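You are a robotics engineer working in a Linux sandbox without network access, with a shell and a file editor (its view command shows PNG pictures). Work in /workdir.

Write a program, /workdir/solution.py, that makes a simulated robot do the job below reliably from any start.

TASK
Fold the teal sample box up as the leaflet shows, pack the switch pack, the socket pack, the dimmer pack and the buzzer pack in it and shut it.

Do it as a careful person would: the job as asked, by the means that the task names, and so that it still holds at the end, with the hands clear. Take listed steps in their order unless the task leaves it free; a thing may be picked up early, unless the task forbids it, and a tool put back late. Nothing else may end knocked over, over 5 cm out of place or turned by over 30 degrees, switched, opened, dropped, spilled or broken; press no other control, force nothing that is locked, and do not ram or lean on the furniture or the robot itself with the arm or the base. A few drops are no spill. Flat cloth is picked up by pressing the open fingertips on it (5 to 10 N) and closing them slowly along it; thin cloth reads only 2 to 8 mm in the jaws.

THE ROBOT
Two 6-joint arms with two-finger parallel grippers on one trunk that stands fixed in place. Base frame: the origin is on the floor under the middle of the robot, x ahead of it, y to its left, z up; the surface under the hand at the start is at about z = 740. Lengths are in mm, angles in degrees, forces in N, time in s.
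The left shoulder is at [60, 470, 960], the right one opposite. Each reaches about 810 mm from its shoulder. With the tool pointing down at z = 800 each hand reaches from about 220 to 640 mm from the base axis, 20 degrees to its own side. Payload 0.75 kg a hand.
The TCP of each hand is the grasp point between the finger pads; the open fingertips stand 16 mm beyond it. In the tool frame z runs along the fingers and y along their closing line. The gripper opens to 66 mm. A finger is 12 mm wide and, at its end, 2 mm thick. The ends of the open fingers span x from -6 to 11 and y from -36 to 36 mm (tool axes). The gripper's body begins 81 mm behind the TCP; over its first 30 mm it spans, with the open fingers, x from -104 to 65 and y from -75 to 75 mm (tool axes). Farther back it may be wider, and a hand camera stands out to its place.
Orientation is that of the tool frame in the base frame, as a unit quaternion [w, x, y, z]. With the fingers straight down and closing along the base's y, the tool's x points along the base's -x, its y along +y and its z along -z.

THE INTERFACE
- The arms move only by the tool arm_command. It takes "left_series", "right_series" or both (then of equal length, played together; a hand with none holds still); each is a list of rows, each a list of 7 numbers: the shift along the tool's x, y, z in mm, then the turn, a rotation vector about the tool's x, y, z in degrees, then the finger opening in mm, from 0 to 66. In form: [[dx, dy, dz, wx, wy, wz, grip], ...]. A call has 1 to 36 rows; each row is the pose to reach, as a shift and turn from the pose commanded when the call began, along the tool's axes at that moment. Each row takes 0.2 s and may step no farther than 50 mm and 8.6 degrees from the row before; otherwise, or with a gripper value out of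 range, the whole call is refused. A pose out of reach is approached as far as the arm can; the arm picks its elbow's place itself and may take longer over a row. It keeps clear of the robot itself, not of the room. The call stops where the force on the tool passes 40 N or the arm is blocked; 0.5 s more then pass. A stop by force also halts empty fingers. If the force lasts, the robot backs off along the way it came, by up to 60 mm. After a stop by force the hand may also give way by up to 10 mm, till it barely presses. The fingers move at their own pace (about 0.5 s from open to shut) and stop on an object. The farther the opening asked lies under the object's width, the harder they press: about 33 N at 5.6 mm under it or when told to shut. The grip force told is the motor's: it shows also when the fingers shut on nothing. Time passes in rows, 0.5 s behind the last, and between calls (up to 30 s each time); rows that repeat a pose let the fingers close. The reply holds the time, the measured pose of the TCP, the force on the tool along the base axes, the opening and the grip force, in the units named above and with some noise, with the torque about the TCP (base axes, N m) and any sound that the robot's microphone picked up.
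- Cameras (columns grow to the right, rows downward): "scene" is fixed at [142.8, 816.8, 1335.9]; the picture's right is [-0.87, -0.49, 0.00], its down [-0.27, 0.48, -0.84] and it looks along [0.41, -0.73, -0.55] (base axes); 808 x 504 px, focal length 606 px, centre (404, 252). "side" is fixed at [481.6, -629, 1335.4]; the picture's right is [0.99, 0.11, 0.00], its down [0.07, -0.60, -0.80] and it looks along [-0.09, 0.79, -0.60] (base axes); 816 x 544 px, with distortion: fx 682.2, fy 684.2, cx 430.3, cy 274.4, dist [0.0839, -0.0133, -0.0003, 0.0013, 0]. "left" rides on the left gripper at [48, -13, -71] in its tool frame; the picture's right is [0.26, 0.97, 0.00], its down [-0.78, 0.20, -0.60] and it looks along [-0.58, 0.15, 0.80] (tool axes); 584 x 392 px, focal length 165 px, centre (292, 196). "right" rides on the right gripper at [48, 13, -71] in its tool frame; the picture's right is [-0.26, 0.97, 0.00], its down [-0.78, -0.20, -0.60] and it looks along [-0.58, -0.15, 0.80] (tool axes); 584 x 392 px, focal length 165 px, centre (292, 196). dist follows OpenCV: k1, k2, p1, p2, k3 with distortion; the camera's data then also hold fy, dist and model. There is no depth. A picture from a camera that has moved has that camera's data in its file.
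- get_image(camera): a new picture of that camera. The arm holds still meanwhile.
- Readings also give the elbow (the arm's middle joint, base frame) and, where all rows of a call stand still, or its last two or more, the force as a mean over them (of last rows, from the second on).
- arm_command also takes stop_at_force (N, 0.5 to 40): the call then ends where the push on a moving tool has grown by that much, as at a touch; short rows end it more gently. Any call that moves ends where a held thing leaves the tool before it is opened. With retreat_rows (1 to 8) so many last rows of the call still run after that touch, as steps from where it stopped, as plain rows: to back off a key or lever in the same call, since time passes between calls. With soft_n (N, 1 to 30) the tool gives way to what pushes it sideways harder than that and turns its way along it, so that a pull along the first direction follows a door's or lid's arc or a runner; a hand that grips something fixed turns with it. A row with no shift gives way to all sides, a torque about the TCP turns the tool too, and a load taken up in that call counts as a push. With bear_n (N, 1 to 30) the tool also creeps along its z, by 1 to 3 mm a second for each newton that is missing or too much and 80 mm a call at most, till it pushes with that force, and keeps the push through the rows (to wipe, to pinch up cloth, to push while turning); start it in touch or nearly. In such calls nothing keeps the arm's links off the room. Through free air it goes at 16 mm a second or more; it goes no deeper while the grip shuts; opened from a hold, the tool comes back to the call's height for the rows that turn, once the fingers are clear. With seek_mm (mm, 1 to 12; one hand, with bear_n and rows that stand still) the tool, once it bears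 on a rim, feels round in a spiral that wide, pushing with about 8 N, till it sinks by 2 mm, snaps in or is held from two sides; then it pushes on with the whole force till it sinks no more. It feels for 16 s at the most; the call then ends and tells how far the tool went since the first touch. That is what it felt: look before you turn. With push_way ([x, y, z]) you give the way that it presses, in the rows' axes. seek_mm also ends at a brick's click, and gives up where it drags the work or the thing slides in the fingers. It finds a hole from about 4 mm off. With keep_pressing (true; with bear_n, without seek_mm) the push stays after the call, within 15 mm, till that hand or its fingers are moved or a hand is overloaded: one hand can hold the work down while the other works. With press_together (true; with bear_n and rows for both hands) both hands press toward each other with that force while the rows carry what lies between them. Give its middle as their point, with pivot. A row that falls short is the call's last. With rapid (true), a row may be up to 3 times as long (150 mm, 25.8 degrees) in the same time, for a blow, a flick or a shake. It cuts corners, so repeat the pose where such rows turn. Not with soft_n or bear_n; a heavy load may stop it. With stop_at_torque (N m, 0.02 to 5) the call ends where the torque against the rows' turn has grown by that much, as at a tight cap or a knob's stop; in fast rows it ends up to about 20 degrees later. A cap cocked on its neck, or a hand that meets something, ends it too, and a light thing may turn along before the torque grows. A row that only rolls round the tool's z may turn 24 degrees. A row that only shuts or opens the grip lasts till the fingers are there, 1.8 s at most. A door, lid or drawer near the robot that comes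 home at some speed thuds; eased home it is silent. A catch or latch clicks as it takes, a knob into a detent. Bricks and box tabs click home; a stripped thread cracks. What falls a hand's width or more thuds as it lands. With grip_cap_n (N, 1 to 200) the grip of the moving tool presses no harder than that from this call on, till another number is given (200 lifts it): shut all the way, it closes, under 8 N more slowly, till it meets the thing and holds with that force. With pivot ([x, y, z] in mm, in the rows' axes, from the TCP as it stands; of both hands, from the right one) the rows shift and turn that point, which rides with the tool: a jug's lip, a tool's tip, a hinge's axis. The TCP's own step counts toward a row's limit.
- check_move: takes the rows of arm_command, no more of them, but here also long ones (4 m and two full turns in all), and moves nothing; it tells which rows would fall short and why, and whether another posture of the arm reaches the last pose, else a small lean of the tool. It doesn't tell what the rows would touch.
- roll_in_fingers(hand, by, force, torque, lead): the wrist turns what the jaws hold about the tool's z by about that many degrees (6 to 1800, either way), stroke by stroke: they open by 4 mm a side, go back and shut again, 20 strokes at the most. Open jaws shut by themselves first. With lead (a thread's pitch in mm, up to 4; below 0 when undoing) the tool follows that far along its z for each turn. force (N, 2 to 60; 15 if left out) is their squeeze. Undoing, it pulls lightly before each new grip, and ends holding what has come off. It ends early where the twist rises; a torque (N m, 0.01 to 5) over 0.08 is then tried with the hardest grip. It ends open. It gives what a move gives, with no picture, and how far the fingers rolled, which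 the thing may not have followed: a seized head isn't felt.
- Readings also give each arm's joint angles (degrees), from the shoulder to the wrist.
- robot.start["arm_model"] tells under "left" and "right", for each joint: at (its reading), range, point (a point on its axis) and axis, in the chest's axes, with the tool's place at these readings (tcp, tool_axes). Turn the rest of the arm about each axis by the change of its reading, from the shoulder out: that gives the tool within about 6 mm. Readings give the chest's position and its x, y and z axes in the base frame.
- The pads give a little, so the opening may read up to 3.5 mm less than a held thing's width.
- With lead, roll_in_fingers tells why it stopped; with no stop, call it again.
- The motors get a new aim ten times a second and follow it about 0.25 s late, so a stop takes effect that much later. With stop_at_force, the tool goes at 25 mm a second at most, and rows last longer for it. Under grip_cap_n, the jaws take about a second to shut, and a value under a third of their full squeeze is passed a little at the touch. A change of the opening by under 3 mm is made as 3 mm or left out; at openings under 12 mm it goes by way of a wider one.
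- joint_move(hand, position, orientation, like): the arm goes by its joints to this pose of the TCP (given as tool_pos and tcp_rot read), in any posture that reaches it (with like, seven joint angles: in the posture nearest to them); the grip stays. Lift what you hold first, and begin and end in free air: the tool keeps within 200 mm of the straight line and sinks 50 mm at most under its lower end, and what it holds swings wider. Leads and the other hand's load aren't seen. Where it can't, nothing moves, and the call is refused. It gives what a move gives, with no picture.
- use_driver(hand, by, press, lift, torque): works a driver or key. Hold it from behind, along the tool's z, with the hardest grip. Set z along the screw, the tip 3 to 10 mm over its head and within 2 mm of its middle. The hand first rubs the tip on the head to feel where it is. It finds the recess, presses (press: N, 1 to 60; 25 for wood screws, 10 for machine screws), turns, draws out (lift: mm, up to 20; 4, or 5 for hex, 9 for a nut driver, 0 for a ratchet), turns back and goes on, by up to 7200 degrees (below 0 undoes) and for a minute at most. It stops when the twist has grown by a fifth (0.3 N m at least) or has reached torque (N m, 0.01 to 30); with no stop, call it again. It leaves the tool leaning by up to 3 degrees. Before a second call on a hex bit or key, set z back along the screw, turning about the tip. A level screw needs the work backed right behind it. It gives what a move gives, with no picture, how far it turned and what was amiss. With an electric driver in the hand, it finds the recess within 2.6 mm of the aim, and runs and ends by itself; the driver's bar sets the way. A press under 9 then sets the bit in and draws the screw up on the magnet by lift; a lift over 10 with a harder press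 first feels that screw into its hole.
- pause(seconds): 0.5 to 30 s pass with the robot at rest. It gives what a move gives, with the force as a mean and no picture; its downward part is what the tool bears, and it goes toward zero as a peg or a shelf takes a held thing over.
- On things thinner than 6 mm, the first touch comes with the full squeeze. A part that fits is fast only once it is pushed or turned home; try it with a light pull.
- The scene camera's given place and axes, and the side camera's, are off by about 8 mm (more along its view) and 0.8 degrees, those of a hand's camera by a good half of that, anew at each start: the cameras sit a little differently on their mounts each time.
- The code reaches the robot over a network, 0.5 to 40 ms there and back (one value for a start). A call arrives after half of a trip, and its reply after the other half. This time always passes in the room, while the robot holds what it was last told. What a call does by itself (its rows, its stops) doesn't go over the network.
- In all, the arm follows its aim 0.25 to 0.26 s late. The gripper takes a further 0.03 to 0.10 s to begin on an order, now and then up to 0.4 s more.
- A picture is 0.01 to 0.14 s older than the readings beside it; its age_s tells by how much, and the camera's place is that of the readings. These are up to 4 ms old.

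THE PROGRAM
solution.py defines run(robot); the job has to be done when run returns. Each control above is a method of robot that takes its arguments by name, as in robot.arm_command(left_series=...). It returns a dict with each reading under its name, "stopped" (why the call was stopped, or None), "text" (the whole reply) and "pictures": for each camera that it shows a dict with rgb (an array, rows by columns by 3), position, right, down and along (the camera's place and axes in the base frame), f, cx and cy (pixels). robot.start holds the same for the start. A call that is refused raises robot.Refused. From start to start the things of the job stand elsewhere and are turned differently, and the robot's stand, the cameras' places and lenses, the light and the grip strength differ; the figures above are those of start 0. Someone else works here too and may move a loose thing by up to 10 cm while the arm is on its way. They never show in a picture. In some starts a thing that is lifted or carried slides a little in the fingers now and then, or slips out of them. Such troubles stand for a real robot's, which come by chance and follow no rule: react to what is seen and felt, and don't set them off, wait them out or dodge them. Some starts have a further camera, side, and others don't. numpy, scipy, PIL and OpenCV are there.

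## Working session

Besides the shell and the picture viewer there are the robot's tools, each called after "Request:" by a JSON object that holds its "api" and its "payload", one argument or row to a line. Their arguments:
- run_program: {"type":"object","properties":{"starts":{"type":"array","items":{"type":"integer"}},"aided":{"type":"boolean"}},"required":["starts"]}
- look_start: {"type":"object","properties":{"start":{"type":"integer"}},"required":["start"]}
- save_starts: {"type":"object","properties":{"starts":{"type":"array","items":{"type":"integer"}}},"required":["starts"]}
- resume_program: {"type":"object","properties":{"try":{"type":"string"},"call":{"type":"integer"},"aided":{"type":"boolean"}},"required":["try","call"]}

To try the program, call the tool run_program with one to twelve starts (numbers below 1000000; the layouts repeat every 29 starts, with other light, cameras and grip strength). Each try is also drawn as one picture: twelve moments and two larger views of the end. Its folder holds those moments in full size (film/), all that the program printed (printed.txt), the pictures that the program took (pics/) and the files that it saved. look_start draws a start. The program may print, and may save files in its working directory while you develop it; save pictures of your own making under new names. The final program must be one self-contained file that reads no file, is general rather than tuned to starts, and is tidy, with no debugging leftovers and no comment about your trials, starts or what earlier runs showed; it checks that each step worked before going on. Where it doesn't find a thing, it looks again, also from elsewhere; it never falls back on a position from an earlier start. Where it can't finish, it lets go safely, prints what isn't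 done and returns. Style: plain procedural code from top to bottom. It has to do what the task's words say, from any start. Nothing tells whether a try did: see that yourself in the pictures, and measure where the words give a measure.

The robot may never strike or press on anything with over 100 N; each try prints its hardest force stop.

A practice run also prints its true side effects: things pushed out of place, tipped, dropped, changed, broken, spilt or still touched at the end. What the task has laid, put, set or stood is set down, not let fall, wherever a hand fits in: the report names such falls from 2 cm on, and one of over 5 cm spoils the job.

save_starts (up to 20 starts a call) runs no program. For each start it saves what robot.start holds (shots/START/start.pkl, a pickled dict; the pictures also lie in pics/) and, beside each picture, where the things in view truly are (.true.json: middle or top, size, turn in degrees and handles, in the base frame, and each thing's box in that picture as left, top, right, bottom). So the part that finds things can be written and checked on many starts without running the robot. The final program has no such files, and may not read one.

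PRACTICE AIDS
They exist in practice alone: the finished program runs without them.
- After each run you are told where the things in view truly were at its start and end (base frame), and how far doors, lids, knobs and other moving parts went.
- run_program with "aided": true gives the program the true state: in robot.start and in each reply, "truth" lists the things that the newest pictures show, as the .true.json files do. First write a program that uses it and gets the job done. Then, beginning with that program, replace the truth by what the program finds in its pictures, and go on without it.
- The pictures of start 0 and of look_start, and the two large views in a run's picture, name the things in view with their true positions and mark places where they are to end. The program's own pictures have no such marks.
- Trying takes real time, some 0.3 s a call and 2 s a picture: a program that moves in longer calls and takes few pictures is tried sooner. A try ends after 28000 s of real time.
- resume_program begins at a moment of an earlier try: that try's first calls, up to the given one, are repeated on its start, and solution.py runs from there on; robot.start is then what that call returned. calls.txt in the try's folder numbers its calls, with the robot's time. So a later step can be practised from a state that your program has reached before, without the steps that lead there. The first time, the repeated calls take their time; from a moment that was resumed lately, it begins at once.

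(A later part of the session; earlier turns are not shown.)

```bash
cd /workdir/src; cat a_base.py b_move.py
```

```text
"""Fold the teal sample box, pack the four packs in it and shut it.

Lengths are in mm, angles in degrees and forces in N. The box frame has its origin on the table under the middle of
the box's floor, y toward the lid and z up. A pose is (position, rotation, finger opening) of a tool.
"""
import functools
import itertools
import re

import cv2
import numpy as np
from scipy.ndimage import map_coordinates
from scipy.optimize import least_squares
from scipy.spatial.transform import Rotation

S = {}  # all that is known about the robot and the scene, filled in by run()


class GiveUp(Exception):
    """The job cannot go on; the text says why."""


# ---------------------------------------------------------------- geometry

EX, EY, EZ = np.eye(3)
TABLE = 740.0


def sin(a):
    return np.sin(np.radians(a))


def cos(a):
    return np.cos(np.radians(a))


def atan(y, x):
    return np.degrees(np.arctan2(y, x))


def wrap(a):
    return (a + 180) % 360 - 180


def norm(v):
    return np.linalg.norm(v, axis=-1)


def unit(v):
    v = np.asarray(v, float)
    return v / norm(v)[..., None]


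def rot(axis, a):
    """Rotation matrices about the coordinate axis 0, 1 or 2."""
    R = np.zeros(np.shape(a) + (3, 3))
    i, j = (axis + 1) % 3, (axis + 2) % 3
    R[..., axis, axis] = 1
    R[..., i, i] = R[..., j, j] = cos(a)
    R[..., j, i] = sin(a)
    R[..., i, j] = -sin(a)
    return R


def exp_rot(v):
    return Rotation.from_rotvec(np.radians(v)).as_matrix()


def log_rot(R):
    return np.degrees(Rotation.from_matrix(R).as_rotvec())


def frame(z, y):
    """The rotation with this z axis and, as nearly as may be, this y axis."""
    z = unit(z)
    y = unit(y - z * np.dot(y, z))
    return np.column_stack([np.cross(y, z), y, z])


def placed(points, spot):
    """Points of a thing's own frame in the base frame, when it lies on the table at spot = (x, y, yaw)."""
    return np.asarray(points) @ rot(2, spot[2]).T + [spot[0], spot[1], TABLE]


def placed_at_each(points, spots):
    return points @ np.swapaxes(rot(2, spots[:, 2]), 1, 2) + (spots * [1, 1, 0] + TABLE * EZ)[:, None]


def unplaced(points, spot):
    return (np.asarray(points) - [spot[0], spot[1], TABLE]) @ rot(2, spot[2])


def placed_pose(pose, spot):
    return placed(pose[0], spot), rot(2, spot[2]) @ pose[1], pose[2]


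def grid(*ranges):
    return np.array(list(itertools.product(*ranges)), float)


def beyond(polygon, points):
    """How far points lie outside a convex, anticlockwise polygon (below zero inside)."""
    along = unit(np.roll(polygon, -1, 0) - polygon)
    out = np.c_[along[:, 1], -along[:, 0]]
    return (points[..., :2] @ out.T - (polygon * out).sum(1)).max(-1)


def hull(points):
    return cv2.convexHull(np.asarray(points, np.float32)[:, :2].copy())[:, 0].astype(float)


def gaps_between(a, b):
    return np.sqrt(np.maximum((a * a).sum(1)[:, None] + (b * b).sum(1) - 2 * a @ b.T, 0))


def cuboid_distance(points, middle, half):
    return norm(np.maximum(np.abs(points - middle) - half, 0))


# ---------------------------------------------------------------- the arms

HANDS = ("left", "right")
OTHER = {"left": "right", "right": "left"}
SIDE = {"left": 1, "right": -1}
SHOULDER = {hand: np.array([60.0, 470 * SIDE[hand], 960]) for hand in HANDS}
UPPER, CRANK, FORE, WRIST = 300.0, 59.55, 300.0, 199.7
JOINT_LOW = np.array([-175, -104, 2, -175, -105, -175.0])
JOINT_HIGH = np.array([175, 70, 178, 175, 126, 175.0])
TIP = np.array([3.8, 0, 16])  # the middle of the fingertips' edge in the tool frame
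DOWN = np.diag([-1.0, 1, -1])
# Balls (x, y, z, radius) that cover one finger and the gripper's body with its cameras, in the tool frame.
FINGER = np.array([[3, 2, 8, 7], [1, 7, -12, 13], [0, 13, -34, 20], [0, 17, -58, 26]], float)
BODY = np.array([[0, y, -90, 23] for y in (-60, -30, 0, 30, 60)] + [
    [50, 0, -84, 24], [-90, 0, -120, 34], [-55, 0, -125, 27], [-10, 0, -120, 33], [0, 0, -160, 37], [0, 0, -200, 35]])
RADII = np.r_[FINGER[:, 3], FINGER[:, 3], BODY[:, 3], [31] * 5]
CHEST = (200, 835)  # front and top of the trunk's plate


def forward(hand, q):
    """The tool's position and rotation for any array of joint angles."""
    s, q = SIDE[hand], np.moveaxis(q, -1, 0)
    R = rot(2, -s * q[0]) @ rot(1, q[1])
    p = SHOULDER[hand] + R @ [CRANK, 0, UPPER]
    R = R @ rot(1, q[2] - 90)
    p = p + FORE * R[..., 0]
    R = R @ rot(0, -s * q[3]) @ rot(1, q[4]) @ rot(0, -s * q[5])
    return p + WRIST * R[..., 0], R @ rot(1, 90)


def inverse(hand, p, R):
    """Joint angles for any array of tool poses, the wrist's distance from the shoulder, and the elbow's place."""
    s = SIDE[hand]
    d = p - WRIST * R[..., 2] - SHOULDER[hand]
    azimuth, out, stretch = atan(d[..., 1], d[..., 0]), norm(d[..., :2]), norm(d)
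    upper = np.hypot(UPPER, CRANK)
    spread = np.arccos(np.clip((upper ** 2 + stretch ** 2 - FORE ** 2) / (2 * upper * stretch), -1, 1))
    rise = atan(d[..., 2], out) + np.degrees(spread)
    lift = 90 - rise - atan(CRANK, UPPER)
    dip = -atan(d[..., 2] - upper * sin(rise), out - upper * cos(rise))
    M = np.swapaxes(rot(2, azimuth) @ rot(1, dip), -1, -2) @ R @ rot(1, -90)
    q = np.stack([-s * azimuth, lift, dip - lift + 90, -s * atan(M[..., 1, 0], -M[..., 2, 0]),
                  np.degrees(np.arccos(np.clip(M[..., 0, 0], -1, 1))), -s * atan(M[..., 0, 1], M[..., 0, 2])], -1)
    elbow = SHOULDER[hand] + upper * np.stack([cos(rise) * cos(azimuth), cos(rise) * sin(azimuth), sin(rise)], -1)
    return q, stretch, elbow


def jacobian(hand, q, at=np.zeros(3)):
    p, R = forward(hand, q)
    p1, R1 = forward(hand, q + 0.01 * np.eye(6))
    return np.c_[p1 + R1 @ at - p - R @ at, log_rot(R1 @ R.T)].T / 0.01


def hand_balls(p, R, opening):
    """The middles of the balls that cover a hand, for any array of poses."""
    finger = FINGER[:, :3] + np.asarray(opening)[..., None, None] / 2 * EY
    body = np.broadcast_to(BODY[:, :3], finger.shape[:-2] + (len(BODY), 3))
    return p[..., None, :] + np.concatenate([finger, finger * [1, -1, 1], body], -2) @ np.swapaxes(R, -1, -2)


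def arm_balls(hand, p, R, opening):
    """The same with the forearm."""
    wrist, elbow = (p - WRIST * R[..., 2])[..., None, :], inverse(hand, p, R)[2][..., None, :]
    return np.concatenate([hand_balls(p, R, opening), wrist + (elbow - wrist) * np.c_[[.15, .3, .5, .75, 1]]], -2)


def ball_gap(a, b):
    """The least gap between two hands, each given as balls at one or more poses."""
    ra, rb = (np.resize(RADII[:x.shape[-2]], x.size // 3) for x in (a, b))
    return (gaps_between(a.reshape(-1, 3), b.reshape(-1, 3)) - ra[:, None] - rb).min()


def stacked(poses):
    return tuple(np.array(x, float) for x in zip(*poses))


def aim(point, z, y, opening, finger=0, squeeze=0):
    """The pose with tool axes z and y that has the middle between the fingertips, or finger +1 or -1, at point."""
    R = frame(z, np.asarray(y, float))
    return point - R @ (TIP + finger * opening / 2 * EY), R, max(opening - squeeze, 0)


def on_corner(pose):
    """The same with the lower corner of the fingertips at that point."""
    across = pose[1][:, 0]
    return shifted(pose, across * np.clip(across[2] * 30, -5, 5))


def shifted(pose, by, opening=None):
    return pose[0] + by, pose[1], pose[2] if opening is None else opening


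# ---------------------------------------------------------------- moving

GIVE = 0.0573 / np.radians([200, 220, 220, 60, 100, 20])  # degrees that each joint yields to a load


def slack_at(q):
    """From how far to how far friction and the arm's weight leave each joint off its command."""
    shoulder = 0.86 + 1.1 * sin(q[1] + 11) + 0.83 * sin(q[1] + q[2])
    return np.array([[-.14, .1, -.1, -.17, -.27, -.22], [.14, shoulder, .8, .17, .27, .22]])


def joints_at(hand, q, p, R, doubt):
    """Joint angles near q, by about this doubt, that bring the tool to a pose."""
    p0, R0 = forward(hand, q)
    weights = 1 / np.repeat([0.12, 0.06], 3)
    J, miss = jacobian(hand, q) * weights[:, None], np.r_[p - p0, log_rot(R @ R0.T)]
    return q + np.linalg.solve(J.T @ J + np.eye(6) / doubt ** 2, J.T @ (miss * weights))


def joint_reading(reply, hand):
    """The joint angles, made finer with the tool's pose that was read beside them."""
    R = Rotation.from_quat(np.roll(reply[hand + "_tcp_rot"], -1)).as_matrix()
    return joints_at(hand, np.delete(reply[hand + "_joint angles"], 2), reply[hand + "_tool_pos"], R, 0.035)


def rest_at(hand, q, sagged=True):
    S[hand].update(read=q, at=q, wanted=q, command=q - sagged * slack_at(q).mean(0), load=0)


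def wanted(hand):
    """The pose that the hand was last sent to."""
    return *forward(hand, S[hand]["wanted"] + S[hand]["offset"]), S[hand]["opening"]


def measured(hand):
    return *forward(hand, S[hand]["read"] + S[hand]["offset"]), S["reply"][hand + "_width"]


def tip_of(pose, finger=0):
    return pose[0] + pose[1] @ (TIP + finger * pose[2] / 2 * EY)


def in_steps(hand, poses, step, turn):
    p, R, _ = wanted(hand)
    path = []
    for p1, R1, opening in poses:
        swing = log_rot(R.T @ R1)
        count = max(1, int(np.ceil(max(norm(p1 - p) / step, norm(swing) / turn) - 1e-6)))
        path += [(p + (p1 - p) * k, R @ exp_rot(swing * k), opening) for k in np.arange(1, count + 1) / count]
        p, R = p1, R1
    return path


def rows_for(hand, path, push):
    """The rows that make the soft arm follow a path and push with a force, and the state that they end in."""
    arm = S[hand]
    p0, R0 = forward(hand, arm["command"])
    q, slack = arm["at"], np.clip(arm["at"] - arm["command"] + arm["load"], *slack_at(arm["at"]))
    rows, load = [], np.zeros(6)
    for p, R, opening in path:
        goal = np.clip(inverse(hand, p, R)[0] - arm["offset"], JOINT_LOW, JOINT_HIGH)
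        low, high = slack_at(goal)
        slack, q = np.clip(slack - 12 * (goal - q) * (high - low), low, high), goal
        if push is not None:
            load = jacobian(hand, q, TIP)[:3].T @ push * GIVE
            slack = np.clip(slack - 4 * load * (high - low), low, high)
        p, R = forward(hand, q - slack + load)
        rows.append([*((p - p0) @ R0), *log_rot(R0.T @ R), float(np.clip(opening, 0, 66))])
    return np.array(rows), dict(wanted=q, at=q, command=q - slack + load, load=load, opening=rows[-1][6])


def go(hand, poses, push=None, hold=0, step=22, turn=5.5, touching=False, carrying=False, **options):
    """Move a hand through poses of the base frame. False if a force or, when carrying, a slip has ended the move."""
    path = in_steps(hand, poses, step, turn)
    path += path[-1:] * hold
    arm, calls = S[hand], 0
    while path and calls < 12:
        rows, end = rows_for(hand, path[:30], push)
        jumps = np.diff(np.vstack([np.zeros(7), rows]), axis=0)
        parts = np.ceil(np.maximum(norm(jumps[:, :3]) / 46, norm(jumps[:, 3:6]) / 8.2) + 1e-9).astype(int)
        if parts.sum() > 36 and len(rows) > 1:
            count = max(1, (parts.cumsum() <= 36).sum())
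            (rows, end), jumps, parts = rows_for(hand, path[:count], push), jumps[:count], parts[:count]
        series = [(row - jump * k / n * np.r_[np.ones(6), 0]).tolist()
                  for row, jump, n in zip(rows, jumps, parts) for k in range(n)[::-1]]
        reply = S["reply"] = S["robot"].arm_command(**{hand + "_series": series}, **options)
        S["clicks"] += len(re.findall(r"click", " ".join(re.findall(r"heard:.*", reply["text"]))))
        stop, calls, before = reply["stopped"] or "", calls + 1, arm["read"]
        for either in HANDS:
            S[either]["read"] = joint_reading(reply, either)
        if stop:
            reset = "measured one" in stop
            for either in HANDS if reset else [hand]:
                rest_at(either, S[either]["read"], sagged=not reset)
            row = int(re.search(r"row (\d+)|$", stop)[1] or 1)
            arm["opening"] = series[min(row, len(series)) - 1][6]
            if carrying or "left the tool" not in stop:
                return False
            path = path[min((parts.cumsum() < row).sum(), len(path) - 1):]
            continue
        arm.update(end)
        if push is None and not touching:
            q, slack, (low, high) = arm["read"], end["wanted"] - end["command"], slack_at(end["wanted"])
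            dragged = ((slack <= low + 1e-6) | (slack >= high - 1e-6)) & (np.abs(q - before) > 0.2)
            arm.update(at=q, command=np.where(dragged, end["command"] + 0.7 * np.clip(q - end["wanted"], -.5, .5),
                                              q - np.clip(q - end["command"], low, high)))
        path = path[len(rows):]
    return not path


def settle(hand, within=0.8):
    """Repeat the last pose till the fingertips are there."""
    for _ in range(3):
        if norm(tip_of(measured(hand)) - tip_of(wanted(hand))) < within:
            break
        go(hand, [wanted(hand)])


def bear(hand, poses, most):
    """Take the fingertips down through poses against a load of at most so much. Gives the load; None if they stick."""
    push = -2 * EZ
    for pose in poses:
        for _ in range(5):
            go(hand, [pose], push=push, step=6)
            miss, J = tip_of(wanted(hand)) - tip_of(measured(hand)), jacobian(hand, S[hand]["read"], TIP)[:3]
            push = np.clip(push + 0.7 * np.linalg.solve(J * GIVE @ J.T, miss), [-5, -5, -most], [5, 5, 0])
            if miss[2] > -4.5:
                break
        else:
            return None
    return push


def width(hand):
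    return S["reply"][hand + "_width"]
```

```bash
cd /workdir/src; cat c_model.py f_find.py h_main.py
```

```text
# ---------------------------------------------------------------- the box and the packs

CARD = 3.0
LENGTH = {"left side": 50.2, "right side": 50.2, "inner wall": 49, "left wing": 42, "right wing": 42, "flap": 42}
PACK = np.array([54.0, 42, 30])
PACK_COLOURS = {  # hue, the spread of the hue, least saturation
    "switch pack": (220, 17, .3), "socket pack": (25, 12, .3), "dimmer pack": (268, 26, .2), "buzzer pack": (0, 12, .3)}
PACK_PLACES = ([34.5, 26], [-34.5, 26], [34.5, -23], [-34.5, -23])


def both_sides(half):
    return half + [(-x, y) for x, y in half[::-1]]


def blank():
    """The flat blank: name -> (parent, a point on its crease, the way from there across it, its outline)."""
    panels = {
        "floor": (None, (0, 69), (0, -1), both_sides([(84, -69), (84, 69)])),
        "front wall": ("floor", (0, -69), (0, -1), both_sides([(85, -119), (85, -69)])),
        "wall top": ("front wall", (0, -119), (0, -1), both_sides([(81.5, -126), (81.5, -119)])),
        "inner wall": ("wall top", (0, -126), (0, -1), both_sides([(78.5, -175), (81.5, -126)])),
        "back wall": ("floor", (0, 69), (0, 1), both_sides([(84, 69), (84, 119.4)])),
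        "lid": ("back wall", (0, 119.4), (0, 1), both_sides([(79.7, 119.4), (79.7, 247)])),
        "flap": ("lid", (0, 247), (0, 1), both_sides([(75, 247), (63.1, 289)]))}
    ear = [(87.5, 65.7), (132.3, 65.7), (132.3, 102.8), (122.3, 123), (87.5, 123)]
    wing = [(79.7, 124.9), (88.2, 127.1), (95.8, 132), (103.2, 139.5), (112.4, 153), (121.7, 171.2), (121.7, 224.1),
            (79.7, 240.7)]
    for side, s in (("left ", -1), ("right ", 1)):
        panels[side + "side"] = ("floor", (84 * s, 0), (s, 0), [(x * s, y) for x, y in (
            (84, -65.7), (134.2, -65.7), (134.2, 65.7), (84, 65.7))])
        panels[side + "back ear"] = (side + "side", (0, 65.7), (0, 1), [(x * s, y) for x, y in ear])
        panels[side + "front ear"] = (side + "side", (0, -65.7), (0, -1),
                                      [(x * s, -y - 3.5 * (y > 70)) for x, y in ear])
        panels[side + "wing"] = ("lid", (79.7 * s, 197), (s, 0), [(x * s, y) for x, y in wing])
    return {name: (parent, np.r_[at, CARD / 2], np.r_[way, 0.0], hull(outline))
            for name, (parent, at, way, outline) in panels.items()}


PANELS = blank()
NAMES = list(PANELS)
FLAT = dict.fromkeys(NAMES, 0.0)  # crease angles; that of the floor is its tilt about the back wall's crease


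def folded(angles):
    """For each panel the rotation and the shift that take its points from the flat blank to the box frame."""
    moves = {None: (np.eye(3), np.zeros(3))}
    for name, (parent, at, way, _) in PANELS.items():
        R, t = moves[parent]
        turn = rot(0, angles[name] * way[1]) if way[1] else rot(1, -angles[name] * way[0])
        moves[name] = (R @ turn, t + R @ (at - turn @ at))
    return np.array([moves[name][0] for name in NAMES]), np.array([moves[name][1] for name in NAMES])


def rim_samples():
    """Points along all panels' edges: panel, point, outward direction, and whether the edge is a cut one."""
    rows = []
    for i, (name, (_, _, _, outline)) in enumerate(PANELS.items()):
        creases = [(at, way) for child, (parent, at, way, _) in PANELS.items() if parent and name in (child, parent)]
        for a, b in zip(outline, np.roll(outline, -1, 0)):
            length, along = norm(b - a), unit(b - a)
            cut = not any(max(abs((end - at[:2]) @ way[:2]) for end in (a, b)) < 0.5 for at, way in creases)
            count = int((length - 4) / 5) + 1
            for p in a + along * (2 + (np.arange(count)[:, None] + .5) / count * (length - 4)):
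                tab = name == "inner wall" and p[1] < -174 and 27 < abs(p[0]) < 64
                if length > 8 and not tab:
                    rows.append((i, np.r_[p, CARD / 2], [along[1], -along[0], 0], cut))
    return [np.array(column) for column in zip(*rows)]


def face_samples():
    """Points spread over all panels: panel and point."""
    points = grid(np.arange(-128, 129, 16), np.arange(-167, 289, 16), [CARD / 2])
    return [np.array(column) for column in zip(*[
        (i, p) for i, name in enumerate(NAMES) for p in points[beyond(PANELS[name][3], points) < -3]])]


def carried_by(name):
    """Whether each panel turns with the crease of this one."""
    def hangs(panel):
        return panel is not None and (panel == name or hangs(PANELS[panel][0]))
    return np.array([hangs(panel) for panel in NAMES])


RIM_PANEL, RIM_POINT, RIM_OUT, RIM_CUT = rim_samples()
FACE_PANEL, FACE_POINT = face_samples()
CARRIED = np.array([carried_by(name) for name in NAMES])


def bent(moves, panels, points):
    """Points of the flat blank in the box frame."""
    return np.einsum("nij,nj->ni", moves[0][panels], points) + moves[1][panels]


def card_points(angles):
    """Points all over the card, in the box frame."""
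    return bent(folded(angles), np.r_[RIM_PANEL[::2], FACE_PANEL], np.r_[RIM_POINT[::2], FACE_POINT])


def rest_after(angle):
    """Where a crease springs back to after it was folded this far."""
    return max(0.63 * angle - 11, 0)


# ---------------------------------------------------------------- hand poses for each step, in the box frame

def lever_pose(name, way, inset, height, tilt, opening, squeeze=0):
    """One fingertip stands inset from a panel's crease, and the hand tilts so that the other one comes over it."""
    roll, along = way
    _, at, out, _ = PANELS[name]
    point = at * [1, 1, 0] + along * np.cross(EZ, out) - inset * out + height * EZ
    z, y = out * sin(tilt) - EZ * cos(tilt), out * cos(tilt) + EZ * sin(tilt)
    return aim(point, z, -roll * y, opening, roll, squeeze)


def lever_stroke(name, start, end):
    """The inset and the rows (panel angle, tilt, opening) that fold a panel as far as one grip can."""
    length = LENGTH[name]
    inset = min((63.2 if start < 12 else 61) - length * cos(start) - sin(start) * (1.5 - .114 * length), length + 4)
    if name == "inner wall":  # pinning the narrow wall top at first keeps its crease from taking the bend
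        inset = min(inset, 4.5 if start < 12 else 36)
    along, tilt, bite, rows = np.linspace(1, length, 50), -133 / (length + inset) * (start < 8), None, []
    for angle in np.arange(start, end + 1):
        x = along * cos(angle) + 1.5 * sin(angle) + inset
        z = along * sin(angle) - 1.5 * cos(angle) - (1 if angle < 12 else 1.5)
        if bite is None:
            bite = max(0, z[-1] * cos(tilt) - x[-1] * sin(tilt))
        elif angle - tilt < 60:
            tilt = atan(z[-1], x[-1]) - np.degrees(np.arcsin(bite / np.hypot(x[-1], z[-1])))
        else:
            tilt += np.clip(min(40, atan(z[33], x[33])) - tilt, -2, 1)
        depth, across = z * cos(tilt) - x * sin(tilt), x * cos(tilt) + z * sin(tilt)
        rows.append((angle, tilt, (across - .114 * depth)[depth >= min(0, depth.max())].max() - 1))
        if tilt > 41 or (inset < length and across[-1] < 18):
            break
    return inset, rows


def press_pose(way, height=0):
    """Shut fingertips on a point, with the hand leaning toward an azimuth."""
    point, azimuth, lean, roll = way
    R = rot(2, azimuth) @ rot(1, lean) @ DOWN @ rot(2, roll)
    return on_corner(aim(np.add(point, height * EZ), R[:, 2], R[:, 1], 0))


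def ear_pose(name, way, angle, opening=0, height=0):
    """A pinch on an ear of an upright side."""
    roll, lean = way
    sx, sy = PANELS[PANELS[name][0]][2][0], PANELS[name][2][1]
    out, face = np.array([-sx * sin(angle), sy * cos(angle), 0]), np.array([sx * cos(angle), sy * sin(angle), 0])
    point = [sx * 85, sy * 65.7, 27 + height] + 42 * out
    return aim(point, out * sin(lean) - EZ * cos(lean), roll * face, opening)


def front_pose(way, y, z, lean, opening=0, finger=0, squeeze=0):
    """Jaws across the front wall, leaning outward; finger 1 is the inner one."""
    roll, x, sway = way
    R = rot(1, sway) @ rot(0, lean)
    return aim(np.array([x, y, z]), -R[:, 2], roll * R[:, 1], opening, roll * finger, squeeze)


def roll_pose(way, y, z, lean, outer):
    """The inner fingertip at y and z, and the outer one at its own y."""
    return front_pose(way, y, z, lean, (y - outer) / cos(lean), 1)


def lift_pose(way, y, z):
    """The outer fingertip at y and z, with the inner wall standing between the jaws."""
    return front_pose(way, y, z, 40, 60, -1)


# The ways that lift the front wall by its far end, that stand it up with the inner wall over the ears, and that take
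# the inner wall down inside. The front wall stays short of upright, so that the sides can close in and the ears sink.
LIFT = [(-168, 5), (-130, 4.5), (-128.5, 10), (-127, 18), (-122, 27), (-113, 34), (-100, 39), (-87, 41), (-76, 41)]
STAND_UP = [(-140, 120, 42, -170), (-140, 61, 42, -170), (-100, 63, 42, -130), (-70, 66, 42, -100), (-43, 66, 42, -73.5)]
ROLL_DOWN = [(-42, 57, 33, -73.5), (-43, 49, 24, -73.5), (-46, 41, 12, -73), (-49, 35, 0, -73), (-52, 29, 0, -73)]


def seat_pose(way, height, aside=0):
    """Shut fingertips across the top of the rolled front wall."""
    roll, x, sway, lean = way
    R = rot(1, sway) @ rot(0, -lean)
    return aim(np.array([x, aside - 63, 55.5 + height]), -R[:, 2], roll * R[:, 0], 0)


def tip_up_pose(way, angle, opening=0, height=0):
    """A pinch on the front wall while the tray is tipped up about the back wall's crease."""
    p, R, _ = front_pose(way, -65.5, 16 + height, 0)
    at, turn = PANELS["floor"][1], rot(0, -angle)
    return at + turn @ (p - at), turn @ R, opening


def wall_pose(way, opening=0, height=0):
    """A pinch on an upright wall, to slide the box by."""
    name, along, roll, sway = way
    _, at, out, _ = PANELS[name]
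    side = np.cross(EZ, out)
    point = at * [1, 1, 0] + along * side + (18 + height) * EZ - out * (3.5 if name == "front wall" else -1)
    return aim(point, -side * sin(sway) - EZ * cos(sway), roll * out, opening)


def lid_hand(way, y, z, tilt, opening, finger):
    """Jaws across the back wall, leaning back; finger 1 is the rear one."""
    roll, x = way
    return aim(np.array([x, y, z]), rot(0, -tilt) @ -EZ, roll * rot(0, -tilt) @ EY, opening, roll * finger)


def lid_pose(way, back, lid, along):
    """The front finger on the outside of the lid, so far along it, with the back wall and the lid at these angles."""
    point = np.array([69, CARD / 2]) + sum(length * np.array([cos(a), sin(a)]) for length, a in (
        (50.4, back), (along, back + lid), (2.5, back + lid - 90)))
    return lid_hand(way, *point, 35, 66, -1)


def corner_pose(way, tilt, behind=0):
    """The rear finger behind the back wall, and the front one tilted down on the lid."""
    return lid_hand(way, 71.5 + behind, 38 + behind / 2, tilt, 60 + behind, 1)


def guide_pose(way, y, z):
    """The helping hand's fingertips, from the front: before the front wall or the lid's flap."""
    roll, azimuth = way
    R = rot(2, azimuth) @ rot(1, 45) @ DOWN
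    return aim(np.array([0, y, z]), R[:, 2], roll * R[:, 1], 24 * (azimuth == -90))


def pack_pose(way, height=0, spare=12):
    """A grip on a pack, in the pack's frame; turn 0 and 180 take it by its length."""
    turn, lean = way
    R = rot(2, turn + 90) @ rot(1, lean) @ DOWN
    point = (height + 12) * EZ + 8 * sin(lean) * (rot(2, turn + 90) @ -EX)
    return aim(point, R[:, 2], R[:, 1], max(PACK[turn // 90 % 2] + spare, 0))


# ---------------------------------------------------------------- going places and looking

# Ways to look at the box: height of the fingertips, lean toward the shoulder and across that, roll about the fingers.
LOOKOUTS = [(125, 0, 0, 0), (85, 35, 20, -70), (75, 35, -25, 30), (85, -10, 20, 70), (75, 12, -25, -30),
            (95, 12, 12, 100)]


def travel(hand, goal, carrying=False):
    """Take a hand through free air to a pose of the base frame, sending the other one away if it is in the way."""
    for _ in range(3):
        path, margin = free_path(hand, goal)
        if margin < -3 and not at_rest(OTHER[hand]) and not is_holding(OTHER[hand]) and goal is not REST[hand]:
            rest(OTHER[hand])
            path, margin = free_path(hand, goal)
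        if margin < -15:
            raise GiveUp(f"the {hand} hand has no free way")
        if go(hand, path, step=46, turn=8, carrying=carrying):
            return True
        if carrying:
            return False
        go(hand, [shifted(wanted(hand), 30 * EZ)])
    raise GiveUp(f"the {hand} hand is blocked")


def at_rest(hand):
    return norm(wanted(hand)[0] - REST[hand][0]) < 20


def is_holding(hand):
    return S["holding"] is not None and S["holding"][0] == hand


def let_up():
    """The hand that holds the box down comes off it."""
    if S["holding"]:
        hand, S["holding"] = S["holding"][0], None
        pose = wanted(hand)
        go(hand, [shifted(pose, 8 * EZ), shifted(pose, 35 * EZ - 40 * pose[1][:, 2])])


def rest(hand):
    if is_holding(hand):
        let_up()
    if not at_rest(hand):
        travel(hand, REST[hand])


def lookout(hand, point, style):
    """A pose of this style from which the hand's camera sees a point of the table, as near to it as there is room."""
    height, lean, sway, roll = style
    out = unit((point - SHOULDER[hand]) * [1, 1, 0])
    across = np.cross(EZ, out) * SIDE[hand]
    R = frame(out * np.tan(np.radians(lean + 15 * (hand == "right"))) + across * np.tan(np.radians(sway)) - EZ,
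              across * SIDE[hand]) @ rot(2, roll * SIDE[hand])
    for back, up in sorted(itertools.product(range(0, 201, 25), (0, 40, 80)), key=sum):
        p = point - back * out + (height + up) * EZ - R @ TIP
        q, stretch, _ = inverse(hand, p, R)
        if stretch < 590 and path_room(hand, q[None], 66)[0] > 15:
            return p, R, 66
    return None


def find_box(views, anywhere=False):
    """The spot at which the box, folded as it is, fits these pictures best."""
    evidence = [box_evidence(view, S["angles"], S["box"]) for view in views]
    if anywhere:
        return best_spot(evidence, grid(range(240, 580, 22), range(-150, 420, 22), range(-180, 180, 12)), 22, 12)[0]
    return best_spot(evidence, S["box"] + grid(*[range(-126, 127, 18)] * 2, range(-36, 37, 9)), 18, 9)[0]


def apart(a, b):
    """How far the box's rim moves between two spots."""
    return norm(np.subtract(a, b)[:2]) + 2 * abs(wrap(a[2] - b[2]))


def note_packs(view, misfit=1.5):
    """Take over the places of those loose packs that show clearly in a picture and are not where they were."""
    for name in S["loose"]:
        found = find_pack(view, name)
        if found and found[0] < misfit and (name not in S["packs"] or norm((found[1] - S["packs"][name])[:2]) > 18):
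            if norm(found[1][:2] - view["at"][:2]) < 330 or view["camera"] not in HANDS:
                S["packs"][name] = found[1]


def see_box(hand, unsure=(), guesses=({},)):
    """Look at the box, from elsewhere if need be. unsure: how far creases may be off; guesses: how they may stand."""
    unsure, known = dict(unsure), S["angles"]
    for attempt, style in enumerate(LOOKOUTS):
        view, fits = look(hand), []
        for searching in (False, True):
            for guess in guesses:
                S["angles"] = {**known, **guess}
                fits.append(track_box(view, find_box([view]) if searching else S["box"], unsure))
            S["angles"] = known
            fit = max(filter(None, fits), key=lambda f: f["count"] * f["share"], default=None)
            if fit and fit["share"] > 0.65:
                break
        if fit:
            S["box"] = fit["spot"]
            if all(fit["spread"][(9 + NAMES.index(name),) * 2] < 3 ** 2 for name in unsure) or attempt > 1:
                S["angles"] = {name: angle * (name in unsure or abs(angle) > 3) for name, angle in fit["angles"].items()}
                note_packs(view)
                return
        elif attempt:
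            S["box"] = find_box([look(camera) for camera in S["cameras"]])
        pose = lookout(hand, placed([0, 30, 0], S["box"]), (style[0] + 25, *style[1:]))
        if pose:
            travel(hand, pose)
    raise GiveUp("the box cannot be made out")


def look_for_pack(name):
    """Find a pack that is not where it was thought to be."""
    last = S["packs"].pop(name, None)
    places = [] if last is None else [("left" if last[1] > 30 else "right", last[:2])]
    for hand, place in [(camera, None) for camera in S["cameras"]] + places + [
            ("right", (400, -130)), ("right", (520, -200)), ("left", (400, 150)), ("left", (400, 330))]:
        if place is not None:
            pose = lookout(hand, np.r_[place, TABLE], (170, 0, 0, 0))
            if pose is None:
                continue
            travel(hand, pose)
        note_packs(look(hand), 2.5)
        if name in S["packs"]:
            return
    raise GiveUp(f"the {name} cannot be found")


def fit_blank(view, spot):
    """Where a camera stands, going by the flat blank at this spot; or None."""
    fit = fit_box(view, spot, FLAT, doubts(0, 10, 3), (30, 24, 16, 10, 5, 3, 3))
    return fit if fit and fit["count"] > 60 and fit["share"] > 0.55 else None


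def survey(views, spot):
    """Place the cameras of the first pictures by the blank, then find the packs, the leaflet and the table's edge."""
    fits = [fit_blank(view, spot) for view in views]
    views = [fit["view"] if fit else view for fit, view in zip(fits, views)]
    S["fixed"] = {view["camera"]: (view["axes"], view["at"]) for view in views if view["camera"] not in HANDS}
    for name in PACK_COLOURS:
        found = [(f[0] + norm(placed([0, 0, 0], f[1]) - view["at"]) / view["f"][0] + (fit is None), f[1])
                 for view, fit in zip(views, fits) for f in [find_pack(view, name)] if f]
        if found:
            S["packs"][name] = min(found, key=lambda f: f[0])[1]
    views = [view for view, fit in zip(views, fits) if fit] or views
    S["leaflet"], S["edge"] = find_leaflet(views), find_table_edge(views)
    along = unplaced([[*thing[:2], TABLE] for thing in [spot, *S["packs"].values()]], S["edge"])[:, 1]
    S["table's span"] = along.min() - 45, along.max() + 200


def arm_errors(sightings, moved_at):
    """Fit the joints' offsets, the hand cameras' mounts and the blank's spot before and from a sighting on."""
    def misses(x):
        rows = [x[:24] / np.tile([.7, .7, .7, 2.5, 2.5, 2.5, .45, .45, .45, .4, .3, .5], 2), (x - start)[24:] / 60]
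        for k, (hand, q, fit, weights) in enumerate(sightings):
            own, spot = x[:24].reshape(2, 12)[HANDS.index(hand)], x[27:] if k >= moved_at else x[24:27]
            p, R = forward(hand, q + own[:6])
            at = placed(unplaced(p + R @ (S[hand]["mount"] + own[9:]), spot), fit["spot"])
            axes = rot(2, fit["spot"][2] - spot[2]) @ R @ exp_rot(own[6:9]) @ S[hand]["view"]
            rows.append(weights @ np.r_[at - fit["view"]["at"], log_rot(axes @ fit["view"]["axes"].T)])
        return np.concatenate(rows)

    start = np.r_[np.zeros(24), sightings[0][2]["spot"], sightings[-1][2]["spot"]]
    rough = least_squares(misses, start, max_nfev=4).x
    return least_squares(misses, rough, loss="soft_l1", f_scale=2, max_nfev=8)


def calibrate(first_views):
    """Look at the flat blank in many postures, to learn where the hands truly are. Gives the blank's first spot."""
    sightings = []
    for hand, style in [(hand, None) for hand in HANDS] + list(itertools.product(HANDS[::-1], LOOKOUTS)):
        if style:
            rest(OTHER[hand])
            pose = lookout(hand, placed([0, 30, 0], S["box"]), style)
            if pose is None:
                continue
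            travel(hand, pose)
        view = look(hand) if style else first_views[hand]
        fit = fit_blank(view, find_box([view]))
        if fit:
            spread = fit["spread"][3:9, 3:9] * 0.25 + np.diag([.25, .25, .25, .05, .05, .05]) ** 2
            sightings.append((hand, S[hand]["read"], fit, np.linalg.cholesky(np.linalg.inv(spread)).T))
            S["box"] = fit["spot"]
    if min(sum(seen[0] == hand for seen in sightings) for hand in HANDS) < 2:
        raise GiveUp("the flat box cannot be made out")
    errors = arm_errors(sightings, 0)
    first, splits = errors.x[27:], range(1, len(sightings)) if np.abs(errors.fun).max() > 6 else []
    for split in (arm_errors(sightings, k) for k in splits):
        if split.cost + 15 < errors.cost and apart(split.x[24:27], split.x[27:]) > 8:
            errors, first = split, split.x[24:27]
    for hand, own in zip(HANDS, errors.x[:24].reshape(2, 12)):
        S[hand].update(offset=own[:6], view=exp_rot(own[6:9]) @ S[hand]["view"], mount=S[hand]["mount"] + own[9:])
    S["box"] = errors.x[27:]
    return first


def look_round():
    """Find all things, and learn the arms' errors."""
    start = S["robot"].start
    S.update(reply=start, clicks=0, fixed={}, angles=dict(FLAT), packs={}, loose=list(PACK_COLOURS), rooms={},
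             holding=None, plan=None, locked=(), box=np.array([400.0, 150, 0]),
             cameras=[camera for camera in start["pictures"] if camera not in HANDS])
    for hand in HANDS:
        mount, view = camera_mount(hand, start["pictures"][hand])
        S[hand] = dict(offset=np.zeros(6), mount=mount, view=view, opening=66, cargo=np.zeros((0, 3)))
        rest_at(hand, joint_reading(start, hand))
        S[hand]["told"] = told_mount(hand, start["pictures"][hand])
    views = {camera: view_of(camera, picture) for camera, picture in start["pictures"].items()}
    S["box"] = find_box([views[camera] for camera in ("scene", *HANDS)], anywhere=True)
    survey(list(views.values()), S["box"])
    survey(list(views.values()), calibrate(views))
    for name in PACK_COLOURS:
        if name not in S["packs"]:
            look_for_pack(name)


# ---------------------------------------------------------------- the job

WORK = [*SIDES, *EARS, "inner wall", "roll", "tip up", *LID_PARTS, "tip down", "pack", "lid"]
STEPS = [("find the things", look_round, ()), ("fold the sides up", fold_sides, ()),
         *((f"turn the {name} in", fold_ear, (name,)) for name in EARS),
         ("roll the front wall over", roll_front, ()), ("fold the back wall up", fold_back_wall, ()),
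         ("fold the lid's wings and flap", fold_lid_parts, ()),
         *((f"put the {name} in", pack_in, (name,)) for name in PACK_COLOURS), ("shut the lid", shut_lid, ())]


def hands_clear():
    """Open each hand where it is, lift it and take it out of the way."""
    S["holding"] = None
    for hand in HANDS:
        p, R, opening = measured(hand)
        if tip_of((p, R, opening))[2] < TABLE + 100:
            go(hand, [(p + height * EZ, R, min(opening + 12, 66)) for height in (1, 1, 1, 80)])
    for hand in HANDS:
        rest(hand)


def run(robot):
    S["robot"] = robot
    todo = list(STEPS)
    try:
        while todo:
            _, action, arguments = todo[0]
            action(*arguments)
            todo.pop(0)
    except (GiveUp, robot.Refused) as reason:
        print(f"Stopped: {reason}. Not done: " + "; ".join(step[0] for step in todo) + ".")
    try:
        hands_clear()
    except (GiveUp, robot.Refused) as reason:
        print(f"The hands stay above the table: {reason}.")
```

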